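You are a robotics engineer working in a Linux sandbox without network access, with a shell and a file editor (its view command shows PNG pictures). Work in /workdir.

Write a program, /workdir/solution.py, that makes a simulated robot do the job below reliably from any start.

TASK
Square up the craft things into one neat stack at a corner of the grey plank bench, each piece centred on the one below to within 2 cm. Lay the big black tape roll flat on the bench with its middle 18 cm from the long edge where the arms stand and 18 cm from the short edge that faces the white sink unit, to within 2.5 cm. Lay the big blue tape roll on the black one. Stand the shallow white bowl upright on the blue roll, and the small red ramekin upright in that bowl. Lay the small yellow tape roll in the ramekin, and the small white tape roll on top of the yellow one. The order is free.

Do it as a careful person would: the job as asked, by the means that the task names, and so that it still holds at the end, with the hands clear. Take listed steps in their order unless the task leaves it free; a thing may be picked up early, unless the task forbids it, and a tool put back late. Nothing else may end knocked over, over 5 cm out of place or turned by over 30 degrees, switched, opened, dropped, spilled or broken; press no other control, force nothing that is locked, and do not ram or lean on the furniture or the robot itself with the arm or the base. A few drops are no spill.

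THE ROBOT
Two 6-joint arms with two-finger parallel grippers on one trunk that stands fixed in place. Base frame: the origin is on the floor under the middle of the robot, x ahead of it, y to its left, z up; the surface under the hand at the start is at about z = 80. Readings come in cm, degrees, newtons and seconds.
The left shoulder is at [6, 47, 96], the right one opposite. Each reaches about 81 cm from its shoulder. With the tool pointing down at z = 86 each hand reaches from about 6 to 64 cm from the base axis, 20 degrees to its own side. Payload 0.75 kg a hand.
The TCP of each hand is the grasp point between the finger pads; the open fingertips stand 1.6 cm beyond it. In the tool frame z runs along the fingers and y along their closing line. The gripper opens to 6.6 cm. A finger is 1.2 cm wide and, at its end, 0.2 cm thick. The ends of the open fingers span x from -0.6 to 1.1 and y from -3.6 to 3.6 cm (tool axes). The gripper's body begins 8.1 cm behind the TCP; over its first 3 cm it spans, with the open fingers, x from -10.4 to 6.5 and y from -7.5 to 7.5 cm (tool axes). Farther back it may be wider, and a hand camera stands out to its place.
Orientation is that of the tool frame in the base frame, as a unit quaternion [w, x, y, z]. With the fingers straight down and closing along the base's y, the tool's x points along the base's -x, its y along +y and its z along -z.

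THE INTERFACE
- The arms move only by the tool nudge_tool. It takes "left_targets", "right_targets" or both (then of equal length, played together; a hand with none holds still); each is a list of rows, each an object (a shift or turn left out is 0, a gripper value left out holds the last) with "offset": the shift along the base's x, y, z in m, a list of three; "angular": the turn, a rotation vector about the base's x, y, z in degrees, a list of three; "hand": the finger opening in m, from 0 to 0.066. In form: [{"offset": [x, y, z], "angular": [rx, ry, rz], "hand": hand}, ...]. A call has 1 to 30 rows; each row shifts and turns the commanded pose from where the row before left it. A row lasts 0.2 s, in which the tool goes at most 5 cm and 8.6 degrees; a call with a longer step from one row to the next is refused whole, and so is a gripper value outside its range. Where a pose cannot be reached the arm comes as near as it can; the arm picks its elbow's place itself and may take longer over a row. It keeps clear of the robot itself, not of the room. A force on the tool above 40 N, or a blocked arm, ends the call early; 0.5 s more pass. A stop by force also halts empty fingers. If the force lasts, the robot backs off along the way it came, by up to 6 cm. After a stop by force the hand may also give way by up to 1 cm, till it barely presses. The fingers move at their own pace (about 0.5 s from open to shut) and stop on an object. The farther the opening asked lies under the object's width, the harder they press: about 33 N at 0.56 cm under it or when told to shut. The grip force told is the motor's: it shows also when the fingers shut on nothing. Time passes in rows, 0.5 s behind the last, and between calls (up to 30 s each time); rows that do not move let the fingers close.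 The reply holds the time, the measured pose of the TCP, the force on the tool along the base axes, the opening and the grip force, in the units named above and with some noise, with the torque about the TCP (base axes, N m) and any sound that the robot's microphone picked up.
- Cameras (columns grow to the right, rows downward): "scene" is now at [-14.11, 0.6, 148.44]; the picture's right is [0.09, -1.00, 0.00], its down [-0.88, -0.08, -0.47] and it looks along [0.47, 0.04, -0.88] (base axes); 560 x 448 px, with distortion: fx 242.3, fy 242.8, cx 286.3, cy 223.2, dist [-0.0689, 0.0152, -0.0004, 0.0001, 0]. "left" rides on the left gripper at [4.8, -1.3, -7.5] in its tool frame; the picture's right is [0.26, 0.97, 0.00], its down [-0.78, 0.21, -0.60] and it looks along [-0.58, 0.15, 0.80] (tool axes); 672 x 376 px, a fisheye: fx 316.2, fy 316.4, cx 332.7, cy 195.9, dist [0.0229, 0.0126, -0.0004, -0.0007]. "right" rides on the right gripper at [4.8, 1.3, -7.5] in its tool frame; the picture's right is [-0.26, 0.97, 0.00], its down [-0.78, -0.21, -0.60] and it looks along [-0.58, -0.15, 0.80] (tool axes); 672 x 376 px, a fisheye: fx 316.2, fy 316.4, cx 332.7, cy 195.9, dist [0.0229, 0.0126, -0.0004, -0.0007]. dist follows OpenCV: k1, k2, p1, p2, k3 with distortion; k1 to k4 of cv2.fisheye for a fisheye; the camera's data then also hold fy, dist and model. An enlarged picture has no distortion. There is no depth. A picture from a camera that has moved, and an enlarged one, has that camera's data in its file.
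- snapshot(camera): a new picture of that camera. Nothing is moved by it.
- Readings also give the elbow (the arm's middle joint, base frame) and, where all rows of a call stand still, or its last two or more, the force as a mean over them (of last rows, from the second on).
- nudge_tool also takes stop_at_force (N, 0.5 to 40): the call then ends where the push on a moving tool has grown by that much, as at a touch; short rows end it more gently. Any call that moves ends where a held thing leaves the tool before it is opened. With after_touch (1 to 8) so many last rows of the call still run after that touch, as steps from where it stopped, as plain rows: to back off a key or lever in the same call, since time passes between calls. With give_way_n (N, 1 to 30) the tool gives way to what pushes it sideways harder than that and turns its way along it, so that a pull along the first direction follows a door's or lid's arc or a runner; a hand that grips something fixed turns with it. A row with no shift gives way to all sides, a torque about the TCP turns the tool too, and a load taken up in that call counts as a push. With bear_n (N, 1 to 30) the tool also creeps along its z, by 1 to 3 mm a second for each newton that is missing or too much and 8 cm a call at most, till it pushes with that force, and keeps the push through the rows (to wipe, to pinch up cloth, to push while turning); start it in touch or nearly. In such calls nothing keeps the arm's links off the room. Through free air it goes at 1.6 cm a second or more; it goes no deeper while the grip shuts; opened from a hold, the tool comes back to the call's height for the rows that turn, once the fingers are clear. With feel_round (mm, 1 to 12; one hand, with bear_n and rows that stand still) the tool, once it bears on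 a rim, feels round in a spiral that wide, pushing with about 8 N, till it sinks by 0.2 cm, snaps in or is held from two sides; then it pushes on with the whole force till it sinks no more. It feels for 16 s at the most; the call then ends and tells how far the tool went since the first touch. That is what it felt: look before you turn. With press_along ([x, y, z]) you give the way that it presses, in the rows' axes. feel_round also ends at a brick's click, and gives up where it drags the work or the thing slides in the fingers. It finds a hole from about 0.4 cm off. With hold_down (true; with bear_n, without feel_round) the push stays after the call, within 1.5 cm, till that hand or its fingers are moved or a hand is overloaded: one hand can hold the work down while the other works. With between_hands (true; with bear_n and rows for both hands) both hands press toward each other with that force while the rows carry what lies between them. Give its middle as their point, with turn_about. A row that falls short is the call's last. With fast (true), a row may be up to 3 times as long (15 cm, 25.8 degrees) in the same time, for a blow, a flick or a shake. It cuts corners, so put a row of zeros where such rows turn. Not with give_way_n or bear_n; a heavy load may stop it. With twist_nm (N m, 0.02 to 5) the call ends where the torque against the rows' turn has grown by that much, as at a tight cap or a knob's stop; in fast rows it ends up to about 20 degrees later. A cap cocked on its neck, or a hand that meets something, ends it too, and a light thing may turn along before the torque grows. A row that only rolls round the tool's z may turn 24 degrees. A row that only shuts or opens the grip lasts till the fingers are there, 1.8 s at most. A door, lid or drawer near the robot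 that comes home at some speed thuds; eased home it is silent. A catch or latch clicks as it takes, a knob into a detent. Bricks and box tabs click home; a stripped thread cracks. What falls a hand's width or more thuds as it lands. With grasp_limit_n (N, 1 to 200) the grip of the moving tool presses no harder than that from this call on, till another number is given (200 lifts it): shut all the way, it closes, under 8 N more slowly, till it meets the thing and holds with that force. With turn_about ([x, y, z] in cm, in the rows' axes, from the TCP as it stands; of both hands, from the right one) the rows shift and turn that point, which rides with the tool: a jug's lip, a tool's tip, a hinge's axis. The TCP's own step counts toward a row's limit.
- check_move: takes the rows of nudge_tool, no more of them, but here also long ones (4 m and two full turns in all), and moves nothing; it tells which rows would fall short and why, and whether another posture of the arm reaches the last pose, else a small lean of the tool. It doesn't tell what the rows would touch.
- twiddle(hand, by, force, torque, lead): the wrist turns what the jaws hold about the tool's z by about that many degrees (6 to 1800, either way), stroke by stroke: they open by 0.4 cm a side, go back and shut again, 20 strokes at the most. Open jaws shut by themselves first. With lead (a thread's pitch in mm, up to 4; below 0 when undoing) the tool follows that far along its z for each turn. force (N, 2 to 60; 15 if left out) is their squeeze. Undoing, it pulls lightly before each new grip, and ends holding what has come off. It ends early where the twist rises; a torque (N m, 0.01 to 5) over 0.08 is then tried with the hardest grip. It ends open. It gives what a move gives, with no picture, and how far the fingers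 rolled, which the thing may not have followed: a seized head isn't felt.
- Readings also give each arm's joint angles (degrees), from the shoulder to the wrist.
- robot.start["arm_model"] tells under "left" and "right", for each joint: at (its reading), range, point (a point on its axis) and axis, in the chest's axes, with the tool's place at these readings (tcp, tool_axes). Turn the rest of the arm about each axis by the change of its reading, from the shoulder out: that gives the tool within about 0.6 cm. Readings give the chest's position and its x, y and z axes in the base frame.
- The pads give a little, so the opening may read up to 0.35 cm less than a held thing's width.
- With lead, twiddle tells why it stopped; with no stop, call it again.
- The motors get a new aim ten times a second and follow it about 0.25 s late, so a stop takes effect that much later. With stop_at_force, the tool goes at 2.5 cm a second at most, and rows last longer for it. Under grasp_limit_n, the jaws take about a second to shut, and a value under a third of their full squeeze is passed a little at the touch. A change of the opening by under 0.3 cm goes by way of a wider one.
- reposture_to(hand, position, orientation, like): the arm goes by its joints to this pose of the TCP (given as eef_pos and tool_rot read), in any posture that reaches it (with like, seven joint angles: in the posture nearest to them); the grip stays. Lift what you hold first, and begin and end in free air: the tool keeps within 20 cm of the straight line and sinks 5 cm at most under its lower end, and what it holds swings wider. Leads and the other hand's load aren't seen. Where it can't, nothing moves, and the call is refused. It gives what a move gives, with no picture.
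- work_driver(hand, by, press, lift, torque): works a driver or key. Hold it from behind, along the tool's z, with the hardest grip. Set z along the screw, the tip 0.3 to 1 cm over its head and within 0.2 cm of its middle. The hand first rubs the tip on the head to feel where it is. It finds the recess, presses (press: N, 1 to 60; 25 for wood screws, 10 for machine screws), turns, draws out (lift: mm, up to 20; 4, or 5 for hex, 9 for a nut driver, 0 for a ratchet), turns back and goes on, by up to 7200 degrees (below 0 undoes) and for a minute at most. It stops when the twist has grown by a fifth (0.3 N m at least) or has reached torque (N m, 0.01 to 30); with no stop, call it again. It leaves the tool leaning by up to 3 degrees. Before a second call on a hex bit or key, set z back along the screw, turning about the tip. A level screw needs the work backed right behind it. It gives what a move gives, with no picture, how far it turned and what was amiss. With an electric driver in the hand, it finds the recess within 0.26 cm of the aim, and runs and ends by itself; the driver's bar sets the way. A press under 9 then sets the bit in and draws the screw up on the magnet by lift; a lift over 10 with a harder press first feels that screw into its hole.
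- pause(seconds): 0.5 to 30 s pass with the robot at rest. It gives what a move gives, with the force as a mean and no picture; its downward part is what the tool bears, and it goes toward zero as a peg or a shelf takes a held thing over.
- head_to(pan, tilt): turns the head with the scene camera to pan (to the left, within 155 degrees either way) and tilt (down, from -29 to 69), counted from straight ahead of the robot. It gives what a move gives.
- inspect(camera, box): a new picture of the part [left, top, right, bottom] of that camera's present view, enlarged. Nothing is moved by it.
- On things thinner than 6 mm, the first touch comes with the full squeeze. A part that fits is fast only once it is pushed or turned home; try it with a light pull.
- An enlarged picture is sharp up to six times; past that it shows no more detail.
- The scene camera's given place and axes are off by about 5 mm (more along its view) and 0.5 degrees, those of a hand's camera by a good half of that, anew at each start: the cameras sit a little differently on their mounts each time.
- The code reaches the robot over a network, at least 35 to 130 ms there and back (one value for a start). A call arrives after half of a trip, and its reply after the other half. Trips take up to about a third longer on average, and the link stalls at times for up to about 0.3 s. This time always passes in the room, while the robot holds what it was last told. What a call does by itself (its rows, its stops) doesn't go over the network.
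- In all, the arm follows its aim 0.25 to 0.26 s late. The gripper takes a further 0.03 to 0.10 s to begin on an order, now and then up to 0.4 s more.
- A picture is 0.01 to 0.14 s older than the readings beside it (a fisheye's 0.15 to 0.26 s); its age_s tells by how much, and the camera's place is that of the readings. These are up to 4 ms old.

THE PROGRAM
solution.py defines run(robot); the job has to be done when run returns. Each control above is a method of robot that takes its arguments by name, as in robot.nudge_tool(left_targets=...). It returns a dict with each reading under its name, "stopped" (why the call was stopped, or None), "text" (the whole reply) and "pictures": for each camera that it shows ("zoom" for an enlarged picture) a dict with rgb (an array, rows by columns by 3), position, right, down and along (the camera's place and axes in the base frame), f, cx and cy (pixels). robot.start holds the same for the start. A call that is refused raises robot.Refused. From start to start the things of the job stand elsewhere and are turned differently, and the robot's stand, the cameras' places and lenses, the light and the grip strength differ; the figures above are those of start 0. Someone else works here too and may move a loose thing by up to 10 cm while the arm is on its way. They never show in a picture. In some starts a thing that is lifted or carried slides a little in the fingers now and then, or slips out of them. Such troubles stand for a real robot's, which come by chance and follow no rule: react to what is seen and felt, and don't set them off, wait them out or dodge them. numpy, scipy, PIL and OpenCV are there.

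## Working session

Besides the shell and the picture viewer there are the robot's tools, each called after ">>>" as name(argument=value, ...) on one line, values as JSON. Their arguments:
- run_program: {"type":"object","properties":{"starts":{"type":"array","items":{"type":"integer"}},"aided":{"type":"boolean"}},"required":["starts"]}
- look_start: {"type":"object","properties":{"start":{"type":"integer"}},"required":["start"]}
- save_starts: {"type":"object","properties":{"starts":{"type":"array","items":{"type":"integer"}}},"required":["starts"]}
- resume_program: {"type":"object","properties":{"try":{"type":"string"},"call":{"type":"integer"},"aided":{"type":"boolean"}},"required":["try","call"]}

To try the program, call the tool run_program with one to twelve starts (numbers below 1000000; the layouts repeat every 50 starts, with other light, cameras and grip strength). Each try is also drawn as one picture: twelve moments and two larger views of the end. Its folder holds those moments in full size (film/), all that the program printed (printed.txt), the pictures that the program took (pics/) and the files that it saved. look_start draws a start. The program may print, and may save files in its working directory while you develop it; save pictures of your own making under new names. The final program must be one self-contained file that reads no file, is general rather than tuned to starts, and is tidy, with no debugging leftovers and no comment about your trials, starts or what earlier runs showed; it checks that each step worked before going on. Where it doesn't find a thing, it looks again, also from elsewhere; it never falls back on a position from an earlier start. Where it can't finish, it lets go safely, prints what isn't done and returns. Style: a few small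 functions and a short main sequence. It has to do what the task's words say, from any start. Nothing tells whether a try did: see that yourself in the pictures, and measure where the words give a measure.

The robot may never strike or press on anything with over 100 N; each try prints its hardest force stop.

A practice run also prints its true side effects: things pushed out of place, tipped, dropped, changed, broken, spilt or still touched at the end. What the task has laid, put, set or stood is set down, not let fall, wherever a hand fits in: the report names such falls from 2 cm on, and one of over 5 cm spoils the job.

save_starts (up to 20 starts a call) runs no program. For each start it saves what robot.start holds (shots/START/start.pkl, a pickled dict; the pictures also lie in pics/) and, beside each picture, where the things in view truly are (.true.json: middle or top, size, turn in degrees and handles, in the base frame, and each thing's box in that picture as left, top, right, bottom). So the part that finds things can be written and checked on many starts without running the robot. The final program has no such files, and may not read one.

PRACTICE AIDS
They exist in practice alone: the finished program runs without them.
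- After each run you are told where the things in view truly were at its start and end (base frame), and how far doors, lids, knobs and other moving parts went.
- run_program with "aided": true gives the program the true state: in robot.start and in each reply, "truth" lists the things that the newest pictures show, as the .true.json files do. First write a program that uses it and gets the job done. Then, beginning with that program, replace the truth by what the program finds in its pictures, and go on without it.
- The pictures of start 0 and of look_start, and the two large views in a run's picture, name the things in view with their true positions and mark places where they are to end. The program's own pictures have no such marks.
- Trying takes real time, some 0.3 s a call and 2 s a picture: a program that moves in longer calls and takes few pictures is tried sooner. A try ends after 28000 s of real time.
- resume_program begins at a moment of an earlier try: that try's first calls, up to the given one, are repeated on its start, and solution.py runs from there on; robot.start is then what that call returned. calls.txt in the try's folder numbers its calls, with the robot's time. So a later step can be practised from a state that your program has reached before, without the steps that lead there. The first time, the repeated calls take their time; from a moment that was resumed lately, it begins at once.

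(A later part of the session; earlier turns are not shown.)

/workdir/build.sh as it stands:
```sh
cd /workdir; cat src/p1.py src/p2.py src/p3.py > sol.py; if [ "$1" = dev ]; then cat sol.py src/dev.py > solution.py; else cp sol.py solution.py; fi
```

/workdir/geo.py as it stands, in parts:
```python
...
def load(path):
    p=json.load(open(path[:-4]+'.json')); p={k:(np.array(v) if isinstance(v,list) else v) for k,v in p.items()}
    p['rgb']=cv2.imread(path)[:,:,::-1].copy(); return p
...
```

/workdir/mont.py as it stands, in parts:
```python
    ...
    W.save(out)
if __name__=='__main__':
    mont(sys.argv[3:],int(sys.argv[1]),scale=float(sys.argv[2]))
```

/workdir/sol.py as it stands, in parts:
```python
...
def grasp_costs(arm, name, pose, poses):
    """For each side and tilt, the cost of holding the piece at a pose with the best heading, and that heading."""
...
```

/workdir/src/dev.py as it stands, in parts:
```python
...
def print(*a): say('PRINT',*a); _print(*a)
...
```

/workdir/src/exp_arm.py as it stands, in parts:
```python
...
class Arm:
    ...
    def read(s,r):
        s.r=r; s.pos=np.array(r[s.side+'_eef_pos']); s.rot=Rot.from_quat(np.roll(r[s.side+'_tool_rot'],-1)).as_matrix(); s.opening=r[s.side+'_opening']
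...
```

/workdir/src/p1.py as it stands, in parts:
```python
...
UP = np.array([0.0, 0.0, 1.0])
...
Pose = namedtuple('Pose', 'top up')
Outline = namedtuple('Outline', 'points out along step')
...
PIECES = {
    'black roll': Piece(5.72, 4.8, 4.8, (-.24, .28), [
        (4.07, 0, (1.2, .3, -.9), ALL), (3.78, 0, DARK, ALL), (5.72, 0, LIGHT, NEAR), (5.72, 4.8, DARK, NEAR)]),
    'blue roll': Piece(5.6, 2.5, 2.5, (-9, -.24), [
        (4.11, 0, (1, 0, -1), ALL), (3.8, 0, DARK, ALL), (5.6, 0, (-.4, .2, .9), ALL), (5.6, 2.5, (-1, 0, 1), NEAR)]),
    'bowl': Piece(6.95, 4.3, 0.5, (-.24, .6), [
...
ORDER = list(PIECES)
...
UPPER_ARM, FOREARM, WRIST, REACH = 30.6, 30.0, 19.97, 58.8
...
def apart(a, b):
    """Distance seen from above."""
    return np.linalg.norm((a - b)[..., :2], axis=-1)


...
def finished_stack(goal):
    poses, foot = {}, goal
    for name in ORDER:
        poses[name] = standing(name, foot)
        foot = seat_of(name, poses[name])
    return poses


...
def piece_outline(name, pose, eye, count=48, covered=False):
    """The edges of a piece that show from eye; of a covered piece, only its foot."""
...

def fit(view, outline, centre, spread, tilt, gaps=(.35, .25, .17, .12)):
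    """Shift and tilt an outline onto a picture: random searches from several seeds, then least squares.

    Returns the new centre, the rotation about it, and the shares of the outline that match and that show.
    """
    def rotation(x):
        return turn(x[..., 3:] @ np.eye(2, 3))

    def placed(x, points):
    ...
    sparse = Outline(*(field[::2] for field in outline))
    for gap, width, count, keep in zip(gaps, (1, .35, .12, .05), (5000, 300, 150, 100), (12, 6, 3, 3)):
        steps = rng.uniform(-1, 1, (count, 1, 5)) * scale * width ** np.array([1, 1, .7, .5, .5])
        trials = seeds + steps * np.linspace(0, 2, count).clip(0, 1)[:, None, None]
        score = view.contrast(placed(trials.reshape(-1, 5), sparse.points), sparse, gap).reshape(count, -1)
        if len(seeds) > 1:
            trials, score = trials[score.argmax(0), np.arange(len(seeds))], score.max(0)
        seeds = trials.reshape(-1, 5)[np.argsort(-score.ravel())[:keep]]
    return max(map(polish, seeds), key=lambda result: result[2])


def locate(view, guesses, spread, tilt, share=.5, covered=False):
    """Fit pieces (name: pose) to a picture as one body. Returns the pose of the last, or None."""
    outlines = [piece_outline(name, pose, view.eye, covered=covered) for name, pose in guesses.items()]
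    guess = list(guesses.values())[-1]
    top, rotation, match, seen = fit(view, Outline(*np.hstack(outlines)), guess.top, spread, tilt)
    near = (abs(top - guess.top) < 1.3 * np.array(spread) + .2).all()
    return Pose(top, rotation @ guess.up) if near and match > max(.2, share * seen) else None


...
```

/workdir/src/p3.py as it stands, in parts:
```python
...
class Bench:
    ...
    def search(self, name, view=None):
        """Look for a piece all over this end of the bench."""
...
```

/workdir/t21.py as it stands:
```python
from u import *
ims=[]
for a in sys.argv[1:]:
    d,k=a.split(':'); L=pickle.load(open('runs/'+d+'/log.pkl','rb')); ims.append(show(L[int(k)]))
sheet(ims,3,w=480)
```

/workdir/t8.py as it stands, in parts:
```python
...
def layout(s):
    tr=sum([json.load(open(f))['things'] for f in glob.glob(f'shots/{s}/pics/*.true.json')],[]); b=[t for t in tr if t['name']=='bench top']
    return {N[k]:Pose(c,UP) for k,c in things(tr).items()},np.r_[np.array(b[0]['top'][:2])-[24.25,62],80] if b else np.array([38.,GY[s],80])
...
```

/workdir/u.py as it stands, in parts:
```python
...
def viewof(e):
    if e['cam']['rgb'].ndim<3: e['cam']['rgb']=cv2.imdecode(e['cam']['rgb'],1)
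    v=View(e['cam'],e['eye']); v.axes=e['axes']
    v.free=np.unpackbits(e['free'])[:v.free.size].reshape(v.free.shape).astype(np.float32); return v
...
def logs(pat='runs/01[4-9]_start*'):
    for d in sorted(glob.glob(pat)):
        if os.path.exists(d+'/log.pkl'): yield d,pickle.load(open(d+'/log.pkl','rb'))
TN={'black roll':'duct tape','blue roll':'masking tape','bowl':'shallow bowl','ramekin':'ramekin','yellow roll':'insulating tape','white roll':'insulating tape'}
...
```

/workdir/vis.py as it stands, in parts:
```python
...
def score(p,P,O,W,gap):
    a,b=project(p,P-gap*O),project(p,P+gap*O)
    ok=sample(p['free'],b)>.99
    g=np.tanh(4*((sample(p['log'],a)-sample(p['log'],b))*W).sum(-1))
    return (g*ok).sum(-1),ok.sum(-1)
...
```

```bash
cd /workdir; ls -la runs/020_start238 runs/020_start242 | awk '{print $5,$9}' | tr '\n' ' '; echo; n=$(grep -n 'MOVE ramekin' runs/020_start242/log.txt | head -1 | cut -d: -f1); sed -n "$((n-1)),$((n+52))p" runs/020_start242/log.txt | cut -c1-200
```

```text
    4096 . 4096 .. 14635 calls.txt 4096 film 1311056 film.png 35884953 log.pkl 105095 log.txt 1262510 mot.pkl 20480 pics 2580 printed.txt 46900 solution.py       4096 . 4096 .. 6339 calls.txt 4096 film 1217961 film.png 24557357 log.pkl 50097 log.txt 438866 mot.pkl 12288 pics 544 printed.txt 46900 solution.py 
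 204 built 3 goal [38.69 -5.49 80.  ] whi[ 27.8 -15.8  81.9] yel[23.8 25.2 81.9] ram[53.8 -2.7 84.6] bow[39.2 -5.5 91.6] blu[39.  -5.5 87.3] bla[39.1 -5.4 84.8]
 204 MOVE ramekin left cost 7.3 [1, 40] yaw -61 -73 to [39.16 -5.52 92.4 ] 0.0s
 207       c154 grip 3 cmd [0. 0. 0.] miss  F [1.8, 0.3, -5.7] o 6.59
 213       c155 travel 26 cmd [ 30.92 -43.07 -24.53] miss [ 0.1   0.57 -0.94] F [-16.9, 12.5, 1.2] o 6.59
 213    #65 pick hand ['ramekin'] d [-0.29 -0.45 -1.5 ] up [ 0.03 -0.05] q 0.75/0.75 
 215       c157 travel 6 cmd [ 4.92 -5.42 -1.43] miss [ 0.25 -0.31  0.23] F [-9.3, 7.1, 1.9] o 6.59
 216       c158 settle 2 cmd [-0.25  0.31 -1.23] miss [-0.07 -0.08  0.13] F [6.7, -5.5, 4.5] o 6.59
 216    #66 pick hand ['ramekin'] d [ 0.29  0.18 -0.19] up [-0.   -0.01] q 0.46/0.46 
 218       c160 grip 3 cmd [0. 0. 0.] miss  F [-7.5, 6.1, 2.6] o 2.42
 219       c161 settle 2 cmd [ 0.41  0.19 -0.03] miss [-0.32 -0.05 -0.3 ] F [-25.4, 20.1, 1.2] o 2.42
 220       c162 settle 2 cmd [0.32 0.05 0.3 ] miss [-0.01  0.03 -0.02] F [-29.0, 23.0, -0.3] o 2.42
 221       c163 descend 5 cmd [ 0.01 -0.03 -3.48] miss [ 0.26 -0.02  0.59] F [5.8, -4.1, 5.4] o 2.42
 222       c164 settle 2 cmd [-0.26  0.02 -0.59] miss [ 0.03  0.1  -0.31] F [-14.4, 11.2, 3.4] o 2.42
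 224       c165 grip 3 cmd [0. 0. 0.] miss  F [-21.2, 17.4, 4.0] o 0.91
 224   picked, shift [0.02 0.28 1.35] twist [-3.3  -1.72  0.01] opening 0.91
 225       c166 rise 3 cmd [ 0.38 -0.31  6.2 ] miss [-0.12  0.04 -1.02] F [-3.5, 1.4, -11.2] o 0.91
 226       c167 travel 12 cmd [-14.05  -3.62  13.83] miss [14.28  3.39 -6.5 ] F [1.4, -1.2, -9.5] o 0.83
 228       c168 settle 7 cmd [-14.27  -3.4    5.  ] miss [0.17 0.13 0.3 ] F [0.7, 0.9, -10.7] o 0.83
 228    #67 place zoom ['ramekin'] d [-0.77  1.37 -2.52] up [-0.02  0.04] q 0.76/1.00 FAIL
 228    #68 place zoom ['ramekin'] d [-0.77  1.37 -2.53] up [-0.02  0.04] q 0.76/1.00 
 228    #69 place foot ['blue roll'] d [0.51 0.35 0.  ] up [0. 0.] q 0.11/1.00 FAIL
 228 PRINT Trying again: the blue roll is not where it was.
 230       c171 rise 2 cmd [0.   0.   2.98] miss [ 0.27 -0.39  0.47] F [-3.1, 2.2, -10.8] o 0.83
 232       c172 travel 10 cmd [12.99  3.71 -5.67] miss [-5.48 -2.56  3.08] F [-5.2, 4.6, -2.3] o 0.75
 233       c173 settle 4 cmd [7.17 1.16 0.  ] miss [-6.77 -1.46 -0.99] F [7.4, -7.8, -5.2] o 0.74
 234       c174 settle 4 cmd [6.77 1.46 0.99] miss [-6.85 -1.17  0.93] F [-7.7, 5.7, -1.9] o 0.74
 234       c175 settle 4 cmd [ 6.85  1.17 -0.93] miss [-6.67 -0.89  0.1 ] F [-6.4, 4.4, -2.4] o 0.73
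 235       c176 settle 4 cmd [ 6.67  0.89 -0.1 ] miss [-6.63 -0.86  0.25] F [-5.4, 4.0, -1.2] o 0.73
 235 PRINT Looking again: the left hand did not get to where it was sent.
 238       c177 park 19 cmd [ -0.07   0.06 -15.38] miss [-0.09  0.29 14.7 ] F [14.8, -14.0, 7.5] o 0.73
 238 STOPPED stopped in row 4 (left hand): the force on the tool passed its limit at 40 N (the readings are from after the stop); the commanded pose is now the measured one
 238 PRINT STOPPED park c177 (left hand): the force on the tool passed its limit a
 240       c178 grip 3 cmd [0. 0. 0.] miss  F [-5.9, 5.6, -3.2] o 2.46
 240 STOPPED stopped in row 3 (left hand): the force on the tool passed its limit at 40 N (the readings are from after the stop); the commanded pose is now the measured one
 240 PRINT STOPPED park c178 (left hand): the force on the tool passed its limit a
 240       c179 rise 2 cmd [0.   0.   2.38] miss [ 0.09 -0.1  -2.44] F [1.7, -0.3, -7.3] o 2.46
 246       c180 travel 27 cmd [-29.72  49.07  20.37] miss [ 0.35 -0.18  6.62] F [1.5, -2.0, -9.7] o 2.46
 246    #70 survey zoom ['white roll'] d [-0.13 -0.09 -0.07] up [-0.03  0.04] q 0.26/1.00 FAIL
 246    #71 survey zoom ['white roll'] d [-0.44 -0.87 -2.68] up [0.2  0.37] q 0.33/1.00 FAIL
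 246    #72 survey zoom ['white roll'] d [-0.09  0.09  0.03] up [-0.    0.01] q 1.00/1.00 
 246    #73 survey zoom ['yellow roll'] d [ 0.15  0.11 -0.28] up [-0.    0.01] q 0.99/1.00 
 246    #74 survey zoom ['ramekin'] d [-0.44 -0.66 -0.36] up [ 0.1  -0.03] q 0.25/1.00 FAIL
 246    #75 survey zoom ['ramekin'] d [-1.13 -0.49 -0.27] up [0.46 0.03] q 0.27/1.00 FAIL
 246    #76 survey zoom ['ramekin'] d [-0.15  0.2   0.5 ] up [0.11 0.01] q 0.23/1.00 FAIL
 246    #77 survey zoom ['ramekin'] d [-0.43  0.3   0.05] up [ 0.01 -0.02] q 0.20/1.00 FAIL
 246    #78 survey zoom ['ramekin'] d [-1.8  -0.29  3.42] up [0.12 0.1 ] q 0.18/1.00 FAIL
 246    #79 survey zoom ['ramekin'] d [-0.07  0.75  1.38] up [ 0.01 -0.04] q 0.22/1.00 FAIL
 246    #80 survey zoom ['ramekin'] d [-1.22  0.69  0.66] up [-0.04  0.16] q 0.27/1.00 FAIL
 246    #81 survey zoom ['ramekin'] d [-0.73 -0.51  0.34] up [ 0.31 -0.27] q 0.31/1.00 FAIL
 246    #82 survey zoom ['ramekin'] d [-0.07 -1.62 -0.05] up [0.05 0.14] q 0.23/1.00 FAIL
 246    #83 survey zoom ['ramekin'] d [ 0.39 -1.3   1.63] up [-0.08  0.08] q 0.19/1.00 FAIL
 246    #84 survey zoom ['ramekin'] d [-2.48  0.88  2.83] up [0.55 0.15] q 0.38/1.00 FAIL
 246    #85 survey zoom ['ramekin'] d [-0.67  0.61  1.28] up [-0.03  0.13] q 0.27/1.00 FAIL
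 246    #86 survey zoom ['ramekin'] d [-0.16  0.25  0.38] up [-0.25 -0.09] q 0.25/1.00 FAIL
```

```bash
cd /workdir && grep -v '^ *[0-9]* *c[0-9]' runs/020_start238/log.txt | grep -v 'survey.*FAIL' | awk '$1>=195 && $1<=420' | cut -c1-200 | head -80
```

```text
 196    #60 survey zoom ['white roll'] d [-0.01  0.01  0.01] up [ 0. -0.] q 0.98/1.00 
 196    #61 survey zoom ['yellow roll'] d [-0.02 -0.01  0.03] up [-0. -0.] q 1.00/1.00 
 196    #62 survey zoom ['ramekin'] d [ 0.09  0.27 -0.26] up [-0.    0.01] q 0.80/1.00 
 196    #63 survey zoom ['bowl'] d [-0.07  0.01  0.09] up [ 0. -0.] q 1.00/1.00 
 196    #64 survey foot ['blue roll'] d [ 0.02 -0.   -0.03] up [-0.  0.] q 0.95/1.00 
 196    #65 survey foot ['black roll'] d [0.17 0.04 0.01] up [ 0. -0.] q 0.60/1.00 
 196 built 4 goal [37.55 -9.85 80.  ] whi[ 27.7 -25.   81.9] yel[42.  24.7 81.9] ram[37.6 -9.4 92.4] bow[37.7 -9.7 91.6] blu[37.7 -9.8 87.2] bla[37.7 -9.6 84.8]
 196 MOVE yellow roll left cost 1.7 [-1, 0] yaw -31 -94 to [26.65  3.75 81.9 ] 1.7s
 204    #66 pick hand ['yellow roll'] d [-0.51 -0.25  0.24] up [0.03 0.06] q 0.95/0.97 
 207    #67 pick hand ['yellow roll'] d [-0.02  0.15  0.04] up [ 0.01 -0.01] q 0.91/1.00 
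 218   picked, shift [-0.67 -0.23 -0.08] twist [ 2.89 -2.35  0.02] opening 1.36
 231   placed, shift [-0.67 -0.23 -0.08] twist [ 2.89 -2.35  0.02] miss [-0.1   0.13 -0.44]
 237    #68 survey zoom ['white roll'] d [-0.    0.    0.01] up [ 0. -0.] q 0.98/1.00 
 237    #69 survey zoom ['yellow roll'] d [-0.14 -0.15 -0.03] up [-0. -0.] q 1.00/1.00 
 237    #70 survey zoom ['ramekin'] d [ 0.24 -0.04 -0.27] up [-0.    0.01] q 0.79/1.00 
 237    #71 survey zoom ['bowl'] d [-0.07  0.01  0.08] up [ 0. -0.] q 1.00/1.00 
 237    #72 survey foot ['blue roll'] d [ 0.02 -0.   -0.03] up [-0.  0.] q 0.95/1.00 
 237    #73 survey foot ['black roll'] d [-0.    0.01  0.01] up [ 0. -0.] q 0.61/1.00 
 237 built 4 goal [37.55 -9.85 80.  ] whi[ 27.7 -25.   81.9] yel[26.5  3.6 81.9] ram[37.6 -9.4 92.4] bow[37.7 -9.7 91.6] blu[37.8 -9.8 87.2] bla[37.7 -9.6 84.8]
 237 MOVE yellow roll right cost 0.4 [-1, 0] yaw 67 49 to [37.56 -9.41 90.5 ] 0.0s
 245    #74 pick hand ['yellow roll'] d [-0.05 -0.24  0.1 ] up [-0.    0.01] q 0.98/1.00 
 248    #75 pick hand ['yellow roll'] d [ 0.03 -0.11 -0.04] up [-0.01 -0.  ] q 0.89/1.00 
 260   picked, shift [-0.79  0.33  0.05] twist [ 0.53  0.42 -0.  ] opening 1.13
 266    #76 place hand ['bowl', 'ramekin'] d [-0.05  0.12  0.04] up [-0.    0.02] q 0.51/0.53 
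 266    #77 place foot ['blue roll'] d [ 0.01 -0.   -0.03] up [-0.  0.] q 0.95/1.00 
 268    #78 place hand ['bowl', 'ramekin'] d [-0.05 -0.02 -0.06] up [ 0. -0.] q 0.47/0.53 
 274   placed, shift [-0.69  0.16  0.07] twist [1.52 0.5  0.  ] miss [-0.27  0.22 -0.26]
 280    #79 survey zoom ['white roll'] d [-0.01  0.01  0.02] up [ 0. -0.] q 0.98/1.00 
 280    #80 survey zoom ['yellow roll'] d [-0.32  0.49 -0.02] up [-0. -0.] q 0.73/1.00 
 280    #81 survey zoom ['ramekin'] d [ 0.19 -0.06 -0.23] up [-0.    0.01] q 0.79/1.00 
 280    #82 survey zoom ['bowl'] d [-0.14  0.    0.13] up [ 0. -0.] q 1.00/1.00 
 280    #83 survey foot ['blue roll'] d [-0.02 -0.02 -0.02] up [-0.  0.] q 0.95/1.00 
 280    #84 survey foot ['black roll'] d [-0.   -0.    0.01] up [ 0. -0.] q 0.60/1.00 
 280 built 5 goal [37.55 -9.85 80.  ] whi[ 27.7 -25.   81.9] yel[37.2 -8.9 90.5] ram[37.5 -9.4 92.4] bow[37.7 -9.7 91.6] blu[37.7 -9.8 87.2] bla[37.7 -9.6 84.8]
 280 MOVE white roll right cost 0.2 [-1, 0] yaw 14 49 to [37.54 -9.42 92.4 ] 0.0s
 288    #85 pick hand ['white roll'] d [-0.01 -0.31  0.12] up [-0.    0.01] q 0.93/1.00 
 290    #86 pick hand ['white roll'] d [ 0.32  0.2  -0.89] up [-0.12 -0.07] q 0.45/1.00 FAIL
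 290 PRINT Trying again: the white roll is not where it was.
 297    #87 survey zoom ['white roll'] d [-0.01  0.    0.01] up [ 0. -0.] q 0.98/1.00 
 297    #88 survey zoom ['yellow roll'] d [ 1.1  -0.23 -1.09] up [ 0.05 -0.08] q 0.53/1.00 
 297    #89 survey zoom ['ramekin'] d [ 0.25 -0.02 -0.26] up [-0.    0.01] q 0.79/1.00 
 297    #90 survey zoom ['bowl'] d [-0.07  0.04  0.1 ] up [ 0. -0.] q 1.00/1.00 
 297    #91 survey foot ['blue roll'] d [ 0.05  0.02 -0.03] up [-0.  0.] q 0.95/1.00 
 297    #92 survey foot ['black roll'] d [-0.  0.  0.] up [ 0. -0.] q 0.60/1.00 
 297 built 4 goal [37.55 -9.85 80.  ] whi[ 27.7 -25.   81.9] yel[38.3 -9.1 89.4]~5 ram[37.6 -9.4 92.4] bow[37.7 -9.7 91.6] blu[37.8 -9.8 87.2] bla[37.7 -9.6 84.8]
 297 MOVE yellow roll right cost 0.0 [-1, 0] yaw 49 49 to [37.56 -9.4  90.5 ] 0.0s
 304    #93 pick hand ['yellow roll'] d [-1.07  0.07  1.21] up [-0.    0.02] q 0.79/0.97 
 308    #94 pick hand ['yellow roll'] d [ 0.09 -0.25 -0.33] up [ 0.04 -0.07] q 0.77/1.00 
 315 STOPPED stopped in row 3 (right hand): the force on the tool passed its limit at 51 N (the readings are from after the stop); the commanded pose is now the measured one
 315 PRINT STOPPED pick c227 (right hand): the force on the tool passed its limit 
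 315 PRINT Trying again: the fingers met something on their way to the yellow roll.
 322    #95 survey zoom ['white roll'] d [-0.01  0.    0.01] up [ 0. -0.] q 0.98/1.00 
 322    #99 survey zoom ['yellow roll'] d [-0.24  0.02 -0.04] up [ 0. -0.] q 0.73/1.00 
 322    #107 survey zoom ['yellow roll'] d [ 0.53 -0.36 -0.69] up [ 0. -0.] q 0.73/1.00 
 322    #110 survey zoom ['ramekin'] d [ 2.67 -2.35 -0.17] up [0.   0.01] q 0.97/1.00 
 322    #111 survey zoom ['bowl'] d [ 1.35 -1.35  0.06] up [-0. -0.] q 1.00/1.00 
 322    #112 survey foot ['blue roll'] d [ 1.13 -1.13 -0.  ] up [-0. -0.] q 0.95/1.00 
 322    #113 survey foot ['black roll'] d [ 0.   -0.02  0.01] up [ 0. -0.] q 0.54/1.00 
 322 built 1 goal [37.55 -9.85 80.  ] whi[ 27.7 -25.   81.9] yel[38.3 -9.1 89.4]~5 ram[ 40.1 -11.7  92.4] bow[ 39.1 -11.1  91.6] blu[ 38.9 -10.9  87.1] bla[37.7 -9.6 84.8]
 322 MOVE ramekin right cost 2.5 [-1, 15] yaw 60 81 to [27.97  5.07 84.6 ] 0.9s
 350    #114 pick hand ['ramekin'] d [ 0.02 -0.11  0.11] up [0.01 0.  ] q 0.77/0.86 
 354    #115 pick hand ['ramekin'] d [-0.15  0.05 -0.12] up [0.02 0.01] q 0.62/0.64 
 357 PRINT Trying again: the fingers met something on their way to the ramekin.
 365    #116 survey zoom ['white roll'] d [-0.01  0.    0.01] up [ 0. -0.] q 0.98/1.00 
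 365    #117 survey zoom ['yellow roll'] d [ 1.83 -2.14  0.54] up [ 0.01 -0.02] q 0.58/1.00 
 365    #118 survey zoom ['ramekin'] d [ 0.2  -0.07 -0.2 ] up [-0.    0.01] q 0.96/1.00 
 365    #119 survey zoom ['bowl'] d [-0.03 -0.03  0.04] up [-0. -0.] q 1.00/1.00 
 365    #120 survey foot ['blue roll'] d [ 0.02 -0.05 -0.01] up [-0. -0.] q 0.95/1.00 
 365    #121 survey foot ['black roll'] d [-0.21 -0.06  0.01] up [ 0. -0.] q 0.41/1.00 
 365 built 1 goal [37.55 -9.85 80.  ] whi[ 27.7 -25.   81.9] yel[ 39.7 -11.2  90.5] ram[ 40.1 -11.7  92.4] bow[ 39.1 -11.1  91.6] blu[ 38.9 -10.9  87.1] bla[37.5 -9.7 84.9]
 365 MOVE yellow roll right cost 1.0 [1, 0] yaw 46 81 to [26.65  0.25 81.9 ] 1.0s
 373    #122 pick hand ['yellow roll'] d [ 0.01 -0.21  0.11] up [-0.01  0.02] q 0.77/1.00 
 379    #123 pick hand ['yellow roll'] d [-0.04 -0.04 -0.01] up [-0. -0.] q 0.82/1.00 
 382 STOPPED stopped in row 2 (right hand): the force on the tool passed its limit at 40 N (the readings are from after the stop); the commanded pose is now the measured one
 382 PRINT STOPPED pick c262 (right hand): the force on the tool passed its limit 
 387 STOPPED stopped in row 4 (right hand): the force on the tool passed its limit at 46 N (the readings are from after the stop); the commanded pose is now the measured one
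 387 PRINT STOPPED pick c266 (right hand): the force on the tool passed its limit 
 387 PRINT Trying again: the fingers met something on their way to the yellow roll.
 394    #124 survey zoom ['white roll'] d [-0.01  0.    0.01] up [ 0. -0.] q 0.98/1.00 
 394    #127 survey zoom ['yellow roll'] d [-0.24  0.02 -0.04] up [ 0. -0.] q 0.73/1.00 
```

```bash
cd /workdir && cat > t20.py <<'E'
from u import *
M=pickle.load(open('runs/%s/mot.pkl'%sys.argv[1],'rb')); lo,hi=int(sys.argv[2]),int(sys.argv[3])
for m in M:
    if lo<=m['n']<=hi:
        r=m['r']; s=m['side']
        sh=np.array([6,47 if s=='left' else -47,96]); p=np.array(r[s+'_eef_pos'])
        R=Rot.from_quat(np.roll(r[s+'_tool_rot'],-1)).as_matrix(); w=p-WRIST*R[:,2]
        extra=[l for l in r['text'].split('\n') if not l.startswith(('left_','right_','chest','head','t:'))]
        print(m['n'],m['who'],'t%.1f'%m['t'],p,np.array(r[s+'_joint angles']),'span %.1f'%np.linalg.norm(w-sh),extra)
        if str(m['n']) in sys.argv[4:]: print(np.array([list(np.array(x.get('offset',(0,0,0)))*100)+list(x.get('angular',(0,0,0))) for x in m['rows']]))
E
python3 t20.py 020_start242 164 177 167 172 | cut -c1-520; echo; grep -l . runs/*/mot.pkl | wc -l; python3 - <<'E'
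import pickle,glob,re,collections
C=collections.Counter()
for f in sorted(glob.glob('/workdir/runs/*/mot.pkl')):
    if '019_' in f: continue
    for m in pickle.load(open(f,'rb')):
        for l in m['r']['text'].split('\n'):
            if not l.startswith(('left_','right_','chest','head','t:')) and 'joints allow' not in l: C[re.sub(r'[-\d.]+','#',l)[:230]]+=1
for k,v in C.most_common(): print(v,k)
E
```

```text
164 settle t222.2 [57.32 -0.75 82.32] [ 39.4  63.3   0.   37.9  17.8  45.8 -30.1] span 58.9 ["left joints allow a turn about the tool's z of: [140.0, -200.0]"]
165 grip t223.7 [57.22 -0.8  82.3 ] [ 39.4  63.3   0.   37.7  17.7  46.  -30.1] span 58.9 ["left joints allow a turn about the tool's z of: [140.0, -200.0]"]
166 rise t224.9 [57.1  -0.76 84.31] [ 39.5  62.4   0.   35.4  16.6  50.  -28.9] span 59.2 ["left joints allow a turn about the tool's z of: [140.0, -200.0]"]
167 travel t226.2 [57.33 -0.99 91.64] [ 39.5  65.6   0.   14.9  13.9  66.6 -23.8] span 60.5 ['left hand out of reach, approached as far as the arm can: row 3 (row 3: the arm is stretched; short by 0.7 cm and 0.0 degrees)', "left joints allow a turn about the tool's z of: [150.0, -190.0]"]
[[-0.03  0.02  2.53  0.    0.    0.  ]
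 [-0.03  0.02  2.53  0.    0.    0.  ]
 [-0.03  0.02  2.53  0.    0.    0.  ]
 [-0.03  0.02  2.53  0.    0.    0.  ]
 [-1.9  -0.6   1.77 -0.08 -0.07 -1.63]
 [-2.01 -0.52  1.77 -0.08 -0.07 -1.63]
 [-2.01 -0.52  0.13 -0.08 -0.07 -1.63]
 [-2.01 -0.52  0.02 -0.08 -0.07 -1.63]
 [-2.01 -0.52  0.01 -0.08 -0.07 -1.63]
 [-2.01 -0.52  0.   -0.08 -0.07 -1.63]
 [-2.01 -0.52 -0.01 -0.08 -0.07 -1.63]
 [ 0.    0.    0.    0.    0.    0.  ]]
168 settle t228.2 [43.22 -4.25 96.73] [ 50.   36.3   0.   61.   17.   50.1 -29.5] span 55.0 ["left joints allow a turn about the tool's z of: [140.0, -200.0]"]
171 rise t229.9 [ 43.49  -4.64 100.18] [ 50.   36.4   0.   54.3  15.7  55.8 -27.4] span 56.4 ["left joints allow a turn about the tool's z of: [140.0, -200.0]"]
172 travel t231.7 [ 50.88  -3.35 100.1 ] [ 44.5  57.    0.   15.   13.3  76.1 -21.7] span 60.5 ['left hand out of reach, approached as far as the arm can: row 6 (row 6: the arm is stretched; short by 0.8 cm and 1.0 degrees)', "left joints allow a turn about the tool's z of: [150.0, -190.0]"]
[[ 0.    0.    0.65  0.    0.    0.  ]
 [ 0.12 -0.14 -2.51  1.69  1.45 -0.  ]
 [ 2.08  0.35 -0.04  0.38  0.29  1.6 ]
 [ 2.08  0.35 -0.04  0.38  0.29  1.6 ]
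 [ 2.08  0.35 -0.04  0.38  0.29  1.6 ]
 [ 2.08  0.35 -0.05  0.38  0.29  1.6 ]
 [ 1.64  0.75 -0.07  0.38  0.29  1.6 ]
 [ 1.5   0.83 -1.79  0.38  0.29  1.6 ]
 [ 1.41  0.87 -1.79  0.38  0.29  1.6 ]
 [ 0.    0.    0.    0.    0.    0.  ]]
173 settle t232.6 [51.28 -3.65 99.11] [ 44.5  58.5   0.   14.3  13.2  75.2 -21.8] span 60.6 ['left hand out of reach, approached as far as the arm can: row 1 (row 1: the arm is stretched; short by 2.3 cm and 2.0 degrees)', "left joints allow a turn about the tool's z of: [150.0, -190.0]"]
174 settle t233.5 [ 51.2   -3.36 101.03] [ 44.4  56.9   0.   13.9  13.   75.9 -21.4] span 60.5 ['left hand out of reach, approached as far as the arm can: row 1 (row 1: the arm is stretched; short by 2.2 cm and 2.0 degrees)', "left joints allow a turn about the tool's z of: [150.0, -190.0]"]
175 settle t234.3 [ 51.38  -3.08 100.2 ] [ 44.1  57.7   0.   13.6  12.9  76.5 -21.2] span 60.6 ['left hand out of reach, approached as far as the arm can: row 1 (row 1: the arm is stretched; short by 2.1 cm and 2.0 degrees)', "left joints allow a turn about the tool's z of: [150.0, -190.0]"]
176 settle t235.1 [ 51.42  -3.05 100.35] [ 44.1  57.7   0.   13.3  13.   76.6 -21.2] span 60.5 ['left hand out of reach, approached as far as the arm can: row 1 (row 1: the arm is stretched; short by 2.1 cm and 2.0 degrees)', "left joints allow a turn about the tool's z of: [150.0, -190.0]"]
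177 park t238.3 [51.33 -2.76 99.53] [ 44.   60.4   0.    8.8  12.6  79.9 -20.8] span 60.5 ["left joints allow a turn about the tool's z of: [150.0, -190.0]", 'stops so far: 1, the hardest at 40 N', 'stopped in row 4 (left hand): the force on the tool passed its limit at 40 N (the readings are from after the stop); the commanded pose is now the measured one']

41
379 stops so far: #, the hardest at # N
37 left hand out of reach, approached as far as the arm can: row # (row #: the arm is stretched; short by # cm and # degrees)
15 stopped in row # (left hand): the force on the tool passed its limit at # N (the readings are from after the stop); the commanded pose is now the measured one
11 stopped in row # (right hand): the force on the tool passed its limit at # N (the readings are from after the stop); the commanded pose is now the measured one
1 stopped in row # (right hand): the held thing left the tool; the commanded pose is now the measured one
1 stopped in row # (left hand): the force on the tool changed by as much as was asked; the commanded pose now lies on the row's line, as far along as the tool got
```

```bash
cd /workdir && python3 t21.py 020_start238:80 020_start238:88 020_start238:86 020_start238:93 020_start238:94 020_start238:123; awk '$1>=297 && $1<=316' runs/020_start238/log.txt | grep ' c[0-9]' | cut -c1-140
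```

```text
 297       c212 travel 13 cmd [ -8.15 -21.69  24.96] miss [0.74 0.45 0.48] F [2.9, 2.2, -7.8] o 0.0
 300       c216 grip 3 cmd [0. 0. 0.] miss  F [1.4, 0.0, 1.1] o 6.61
 304       c217 travel 20 cmd [ 17.23  35.61 -14.75] miss [ 0.29 -0.36 -0.05] F [-13.8, -13.6, -5.0] o 6.61
 307       c219 travel 7 cmd [-0.74  2.87  0.53] miss [-0.15 -0.01 -0.06] F [-12.5, -15.9, -3.8] o 6.61
 308       c220 settle 3 cmd [ 0.15  0.01 -4.11] miss [-0.05  0.21  0.41] F [10.5, 11.8, 15.2] o 6.61
 310       c222 grip 3 cmd [0. 0. 0.] miss  F [5.9, 10.1, 13.4] o 0.01
 311       c223 settle 2 cmd [ 0.48 -0.81 -0.74] miss [-0.47  0.76  0.74] F [7.4, 17.7, 19.5] o 0.01
 312       c224 settle 2 cmd [ 0.47 -0.76 -0.74] miss [0.12 0.14 0.74] F [-4.8, 3.9, 15.6] o 0.01
 313       c225 settle 2 cmd [-0.12 -0.14 -0.74] miss [0.12 0.13 0.73] F [2.7, 13.4, 26.0] o 0.01
 314       c226 settle 2 cmd [-0.12 -0.13 -0.73] miss [0.1  0.02 0.74] F [-13.4, -5.8, 21.2] o 0.01
 315       c227 descend 5 cmd [-0.24  0.18 -3.33] miss [ 0.29 -0.13  3.36] F [0.4, -0.1, 0.0] o 0.01
 315 PRINT STOPPED pick c227 (right hand): the force on the tool passed its limit 
 316       c228 grip 3 cmd [0. 0. 0.] miss  F [0.3, -1.3, 0.9] o 0.01
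```

View /workdir/m.png

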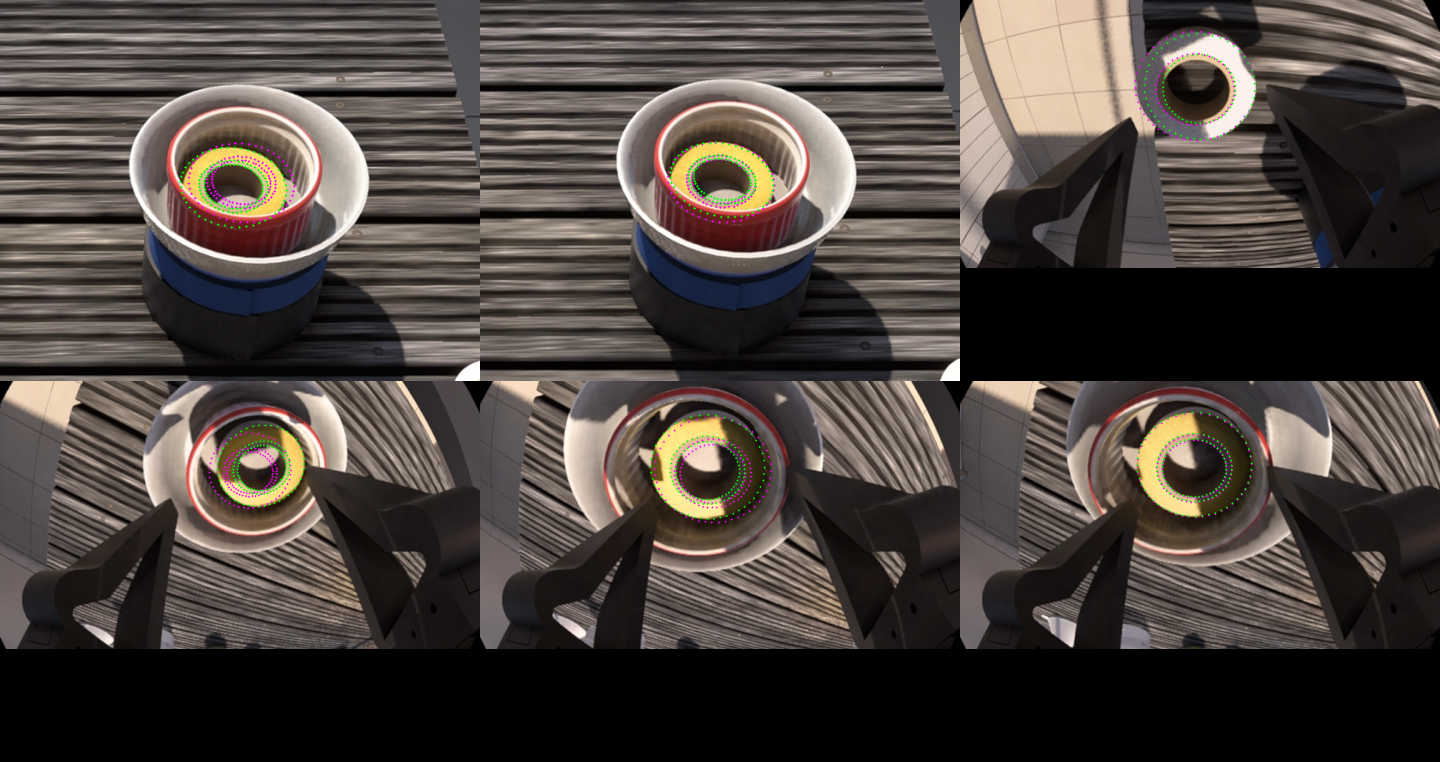

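```bash
cd /workdir && cat > t26.py <<'E'
from u import *
import re
for f in sorted(glob.glob('runs/*/mot.pkl')):
    if '019_' in f or '020_start238' in f or '020_start242' in f: continue
    for m in pickle.load(open(f,'rb')):
        l=[l for l in m['r']['text'].split('\n') if 'out of reach' in l]
        if l: print(f[5:18],m['n'],m['stage'],m['who'],len(m['rows']),np.array(m['r'][m['side']+'_eef_pos'])-m['goal'],l[0][55:150])
E
python3 t26.py; python3 - <<'E'
import glob,re,numpy as np
np.set_printoptions(suppress=True,precision=1)
for f in sorted(glob.glob('/workdir/runs/0*/log.txt')):
    if '019_' in f or '020_start238' in f or '020_start242' in f or '016_start11' in f: continue
    prev=None; flag=None
    for l in open(f):
        if 'not where it was' in l: flag=re.search(r'the (\w+)',l).group(1)[:3]
        if ' built ' in l:
            P={k:np.array(v.split(),float) for k,v in re.findall(r'([a-z]{3})\[([^\]]*)\]',l)}
            if flag and prev and flag in P:
                d=P[flag]-prev[flag]; r=min(np.hypot(P[flag][0]-6,abs(P[flag][1])-47),999)
                print(f[14:27],flag,prev[flag][:2],d[:2],'%.1f'%np.hypot(*d[:2]),'reach %.1f'%r)
            prev,flag=P,None
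E
```

```text
016_start10/m 166 place travel 20 [ 0.77  0.33 -0.05] n: row 19 (row 19: the arm is stretched; short by 0.5 cm and 0.0 degrees)
016_start10/m 168 place settle 3 [-0.13  0.06  0.84] n: row 2 (row 2: the arm is stretched; short by 0.9 cm and 1.0 degrees)
016_start10/m 170 place settle 3 [-0.22  0.01  0.9 ] n: row 1 (row 1: the arm is stretched; short by 1.0 cm and 1.0 degrees)
016_start10/m 180 place rise 3 [ 0.1  -0.18 -3.51] n: row 2 (row 2: the arm is stretched; short by 0.6 cm and 0.0 degrees)
016_start10/m 207 place travel 20 [ 0.43  0.63 -0.08] n: row 19 (row 19: the arm is stretched; short by 0.5 cm and 0.0 degrees)
016_start10/m 211 place settle 3 [-0.03 -0.52  1.15] n: row 1 (row 1: the arm is stretched; short by 1.0 cm and 1.0 degrees)
016_start11/m 208 pick travel 9 [ 0.34  2.26 -0.26] n: row 5 (row 5: the arm is stretched; short by 0.5 cm and 0.0 degrees)
016_start11/m 209 pick settle 3 [-3.76  3.73  2.61] n: row 1 (row 1: the arm is stretched; short by 2.8 cm and 1.0 degrees)
016_start11/m 210 pick settle 3 [-3.81  3.65  2.58] n: row 1 (row 1: the arm is stretched; short by 2.9 cm and 1.0 degrees)
016_start11/m 211 pick settle 3 [-3.8   3.63  2.38] n: row 1 (row 1: the arm is stretched; short by 3.0 cm and 1.0 degrees)
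016_start11/m 212 pick settle 3 [-3.78  3.55  2.27] n: row 1 (row 1: the arm is stretched; short by 2.8 cm and 1.0 degrees)
016_start11/m 214 park rise 2 [-0.11 -0.01 -0.28] n: row 1 (row 1: the arm is stretched; short by 0.4 cm and 0.0 degrees)
016_start11/m 246 pick travel 10 [-2.64 -4.39 -0.99] n: row 6 (row 6: the arm is stretched; short by 1.4 cm and 1.0 degrees)
016_start11/m 247 pick settle 4 [-5.23 -2.7   5.44] n: row 1 (row 1: the arm is stretched; short by 1.7 cm and 0.0 degrees)
016_start11/m 248 pick settle 4 [-4.75 -2.23  4.72] n: row 1 (row 1: the arm is stretched; short by 1.9 cm and 1.0 degrees)
016_start11/m 249 pick settle 4 [-4.6  -2.07  4.46] n: row 1 (row 1: the arm is stretched; short by 1.9 cm and 1.0 degrees)
016_start11/m 250 pick settle 4 [-4.53 -1.99  4.29] n: row 1 (row 1: the arm is stretched; short by 2.0 cm and 1.0 degrees)
016_start11/m 252 park rise 3 [-0.11  0.07 -3.78] n: row 1 (row 1: the arm is stretched; short by 1.6 cm and 0.0 degrees)
016_start11/m 317 pick travel 10 [-2.62 -5.02  0.16] n: row 6 (row 6: the arm is stretched; short by 1.6 cm and 0.0 degrees)
016_start11/m 318 pick settle 4 [-5.96 -3.07  5.19] n: row 1 (row 1: the arm is stretched; short by 2.2 cm and 0.0 degrees)
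016_start11/m 319 pick settle 4 [-5.74 -2.73  4.75] n: row 1 (row 1: the arm is stretched; short by 2.2 cm and 1.0 degrees)
016_start11/m 320 pick settle 4 [-5.45 -2.46  4.29] n: row 1 (row 1: the arm is stretched; short by 2.2 cm and 1.0 degrees)
016_start11/m 321 pick settle 4 [-5.33 -2.38  4.08] n: row 1 (row 1: the arm is stretched; short by 2.1 cm and 0.0 degrees)
016_start11/m 323 park rise 2 [ 0.01  0.01 -2.07] n: row 1 (row 1: the arm is stretched; short by 1.9 cm and 0.0 degrees)
016_start11/m 344 pick travel 9 [-2.19 -3.07  0.25] n: row 5 (row 5: the arm is stretched; short by 1.3 cm and 1.0 degrees)
016_start11/m 345 pick settle 4 [-6.22 -1.25  5.79] n: row 1 (row 1: the arm is stretched; short by 2.7 cm and 1.0 degrees)
016_start11/m 346 pick settle 4 [-6.01 -1.1   4.71] n: row 1 (row 1: the arm is stretched; short by 2.5 cm and 1.0 degrees)
016_start11/m 347 pick settle 4 [-5.93 -1.03  4.58] n: row 1 (row 1: the arm is stretched; short by 2.3 cm and 1.0 degrees)
016_start11/m 348 pick settle 4 [-5.82 -0.98  4.46] n: row 1 (row 1: the arm is stretched; short by 2.4 cm and 1.0 degrees)
016_start11/m 350 park rise 2 [-0.13  0.08 -1.18] n: row 1 (row 1: the arm is stretched; short by 0.8 cm and 0.0 degrees)
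015_start83/l yel [38.7 16.9] [7.2 0.6] 7.2 reach 49.6
015_start90/l bla [35.3 15.6] [ 0.2 -6.2] 6.2 reach 47.8
016_start10/l blu [ 54.  -12.6] [ 5.4 -1.2] 5.5 reach 62.9
016_start12/l bow [54.  14.6] [-7.  -1.6] 7.2 reach 53.3
016_start8/lo blu [ 53.  -12.9] [3.4 3.9] 5.2 reach 63.1
018_start201/ blu [ 57.5 -11.1] [5.6 0.3] 5.6 reach 67.6
018_start222/ bla [29.6  6.7] [-1.7 -7.1] 7.3 reach 51.5
018_start226/ blu [53.6 -9.8] [7.4 1.8] 7.6 reach 67.4
018_start228/ bla [34.1 -6.3] [-1.8 -4.9] 5.2 reach 44.4
020_start236/ bla [25.6  8.4] [5.7 1.5] 5.9 reach 44.9
020_start241/ blu [ 57.  -10.8] [ 7.9 -0.7] 7.9 reach 68.8
020_start243/ bla [37.9 -5.3] [-8.3 -3.2] 8.9 reach 45.2
020_start244/ ram [ 66.9 -11.9] [5.8 5.5] 8.0 reach 78.1
```

```bash
cd /workdir && cat > t27.py <<'E'
from t8 import *
import collections
rng=np.random.default_rng(0)
cases=[]
for s in range(50):
    poses,goal=layout(s)
    for name in ('blue roll','bowl','ramekin'):
        for k in range(10):
            a=rng.uniform(0,6.28); d=rng.uniform(5,9.5)*np.array([np.cos(a),np.sin(a),0]); p=Pose(poses[name].top+d,UP)
            if p.top[1]-PIECES[name].radius<goal[1]-18 or any(o!=name and apart(q.top,p.top)<PIECES[o].radius+PIECES[name].radius+1 for o,q in poses.items() if ORDER.index(o)>ORDER.index(name)): continue
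            st={**poses,**dict(list(finished_stack(goal).items())[:ORDER.index(name)]),name:p}
            cases.append((name,p,st))
for reach,top in ((58.8,55),(59.7,55),(59.7,65),(59.7,75)):
    sol.REACH=reach; sol.TILTS=np.arange(0,top+1,5); C=collections.Counter(); far=collections.defaultdict(list)
    for name,p,st in cases:
        c=min(grasp_costs(a,name,p,st)[0].min() for a in arms); C[name,'n']+=1; C[name,'bad']+=c==np.inf
        if c==np.inf: far[name].append(min(apart(p.top,a.shoulder) for a in arms))
    print(reach,top,{n:'%d/%d'%(C[n,'bad'],C[n,'n']) for n in ('blue roll','bowl','ramekin')},{k:np.percentile(v,[0,20,50,100]).round(1).tolist() for k,v in far.items()})
E
python3 t27.py
```

```text
58.8 55 {'blue roll': '9/233', 'bowl': '1/448', 'ramekin': '53/500'} {'ramekin': [57.2, 76.1, 76.8, 79.5], 'blue roll': [76.1, 76.3, 76.9, 78.8], 'bowl': [78.8, 78.8, 78.8, 78.8]}
59.7 55 {'blue roll': '3/233', 'bowl': '0/448', 'ramekin': '32/500'} {'ramekin': [57.2, 76.9, 77.4, 79.5], 'blue roll': [77.2, 77.5, 77.8, 78.8]}
59.7 65 {'blue roll': '1/233', 'bowl': '0/448', 'ramekin': '7/500'} {'ramekin': [57.2, 78.8, 79.0, 79.5], 'blue roll': [78.8, 78.8, 78.8, 78.8]}
59.7 75 {'blue roll': '1/233', 'bowl': '0/448', 'ramekin': '2/500'} {'ramekin': [57.2, 61.7, 68.3, 79.5], 'blue roll': [78.8, 78.8, 78.8, 78.8]}
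```

```bash
cd /workdir && python3 - <<'E'
def sub(f,a,b):
    s=open(f).read(); assert s.count(a)==1,(f,a,s.count(a)); open(f,'w').write(s.replace(a,b))
P1,P2,P3='src/p1.py','src/p2.py','src/p3.py'
sub(P1,"return max(map(polish, seeds), key=lambda result: result[2])","return max(map(polish, [np.zeros(5), *seeds]), key=lambda result: result[2])")
E
bash build.sh dev; cat > t28.py <<'E'
from u import *
import multiprocessing as mp, collections, time
src=open('sol.py').read(); F=src[src.index('def fit('):src.index('def locate(')]
def variant(*subs):
    s=F.replace('def fit(view, outline, centre, spread, tilt,','def fit(view, outline, centre, spread, tilt, seed,').replace('default_rng(0)','default_rng(seed)')
    for a,b in subs: assert a in s,a; s=s.replace(a,b)
    g=dict(vars(sol)); exec(s,g); return g['fit']
exec(open('variants.py').read())
def job(d):
    out=[]
    for k,e in enumerate(pickle.load(open(d+'/log.pkl','rb'))):
        if e['covered'] or e['t']>SKIP.get(d[5:],1e9): continue
        G={n:Pose(*p) for n,p in e['guesses'].items()}; g=list(G.values())[-1]; name=list(G)[-1]
        hand=bool(e['cam'].get('model'))
        if e['stage']=='survey' and (hand or not(name=='yellow roll' and g.top[2]>88) and k%9): continue
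        if not(e['ok'] or e['stage']!='survey'): continue
        v=viewof(e); rng=np.random.default_rng(k)
        G={n:Pose(p.top+(e['fit'][0]-g.top)+off,p.up) for off in [rng.uniform(-.5,.5,3)*np.minimum(e['spread'],(2,2,1.2))] for n,p in G.items()}; g=list(G.values())[-1]
        o=Outline(*np.hstack([piece_outline(n,p,v.eye) for n,p in G.items()]))
        R={}
        for vn,f in V.items():
            t=time.time(); r=f(v,o,g.top,e['spread'],e['tilt'],k); R[vn]=(r[2],r[0],time.time()-t,r[3])
        out.append((d[5:],k,e['stage'],name,hand,e['fit'][2],e['fit'][0],R))
    return out
SKIP={'020_start238':310,'020_start242':226}
if __name__=='__main__':
    rows=sum(mp.Pool(2).map(job,sorted(glob.glob(sys.argv[1]))),[]); print(len(rows))
    for vn in V:
        bad=[]
        for d,k,st,name,hand,q0,t0,R in rows:
            best=max([(q0,t0)]+[r[:2] for r in R.values()],key=lambda x:x[0]); q,t=R[vn][:2]
            if best[0]-q>.06 and np.linalg.norm(t-best[1])>.3 and best[0]>.6*R[vn][3]: bad.append('%s:%d %s %s %.2f<%.2f'%(d[9:],k,name[:3],st[:2],q,best[0]))
        print(vn,'time %.2f'%np.mean([r[-1][vn][2] for r in rows]),len(bad),bad[:14])
E
cat > variants.py <<'E'
DIV=('''        seeds = trials.reshape(-1, 5)[np.argsort(-score.ravel())[:keep]]''','''        seeds = trials.reshape(-1, 5)[np.argsort(-score.ravel())[:keep]]''')
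V={'base':variant(),
   'more':variant(('(12, 6, 3, 3)','(24, 12, 8, 6)')),
   'level':variant(('scale * width ** np.array([1, 1, .7, .5, .5])','scale * width ** np.array([1, 1, .7, .5, .5]) * np.c_[np.ones((count, 3)), np.tile(rng.uniform(0, 1, (count, 1)), 2)][:, None]')),
   'both':variant(('(12, 6, 3, 3)','(24, 12, 8, 6)'),('scale * width ** np.array([1, 1, .7, .5, .5])','scale * width ** np.array([1, 1, .7, .5, .5]) * np.c_[np.ones((count, 3)), np.tile(rng.uniform(0, 1, (count, 1)), 2)][:, None]')),
}
E
OMP_NUM_THREADS=1 timeout 560 python3 t28.py 'runs/020_start2[34]*'
```

```text
378
base time 0.14 4 ['234:70 yel su 0.54<0.83', '234:81 ram su 0.52<0.83', '238:80 yel su 0.53<0.73', '238:88 yel su 0.52<0.73']
more time 0.21 1 ['238:80 yel su 0.53<0.73']
level time 0.13 1 ['236:54 bow pi 0.33<0.46']
both time 0.21 0 []
```

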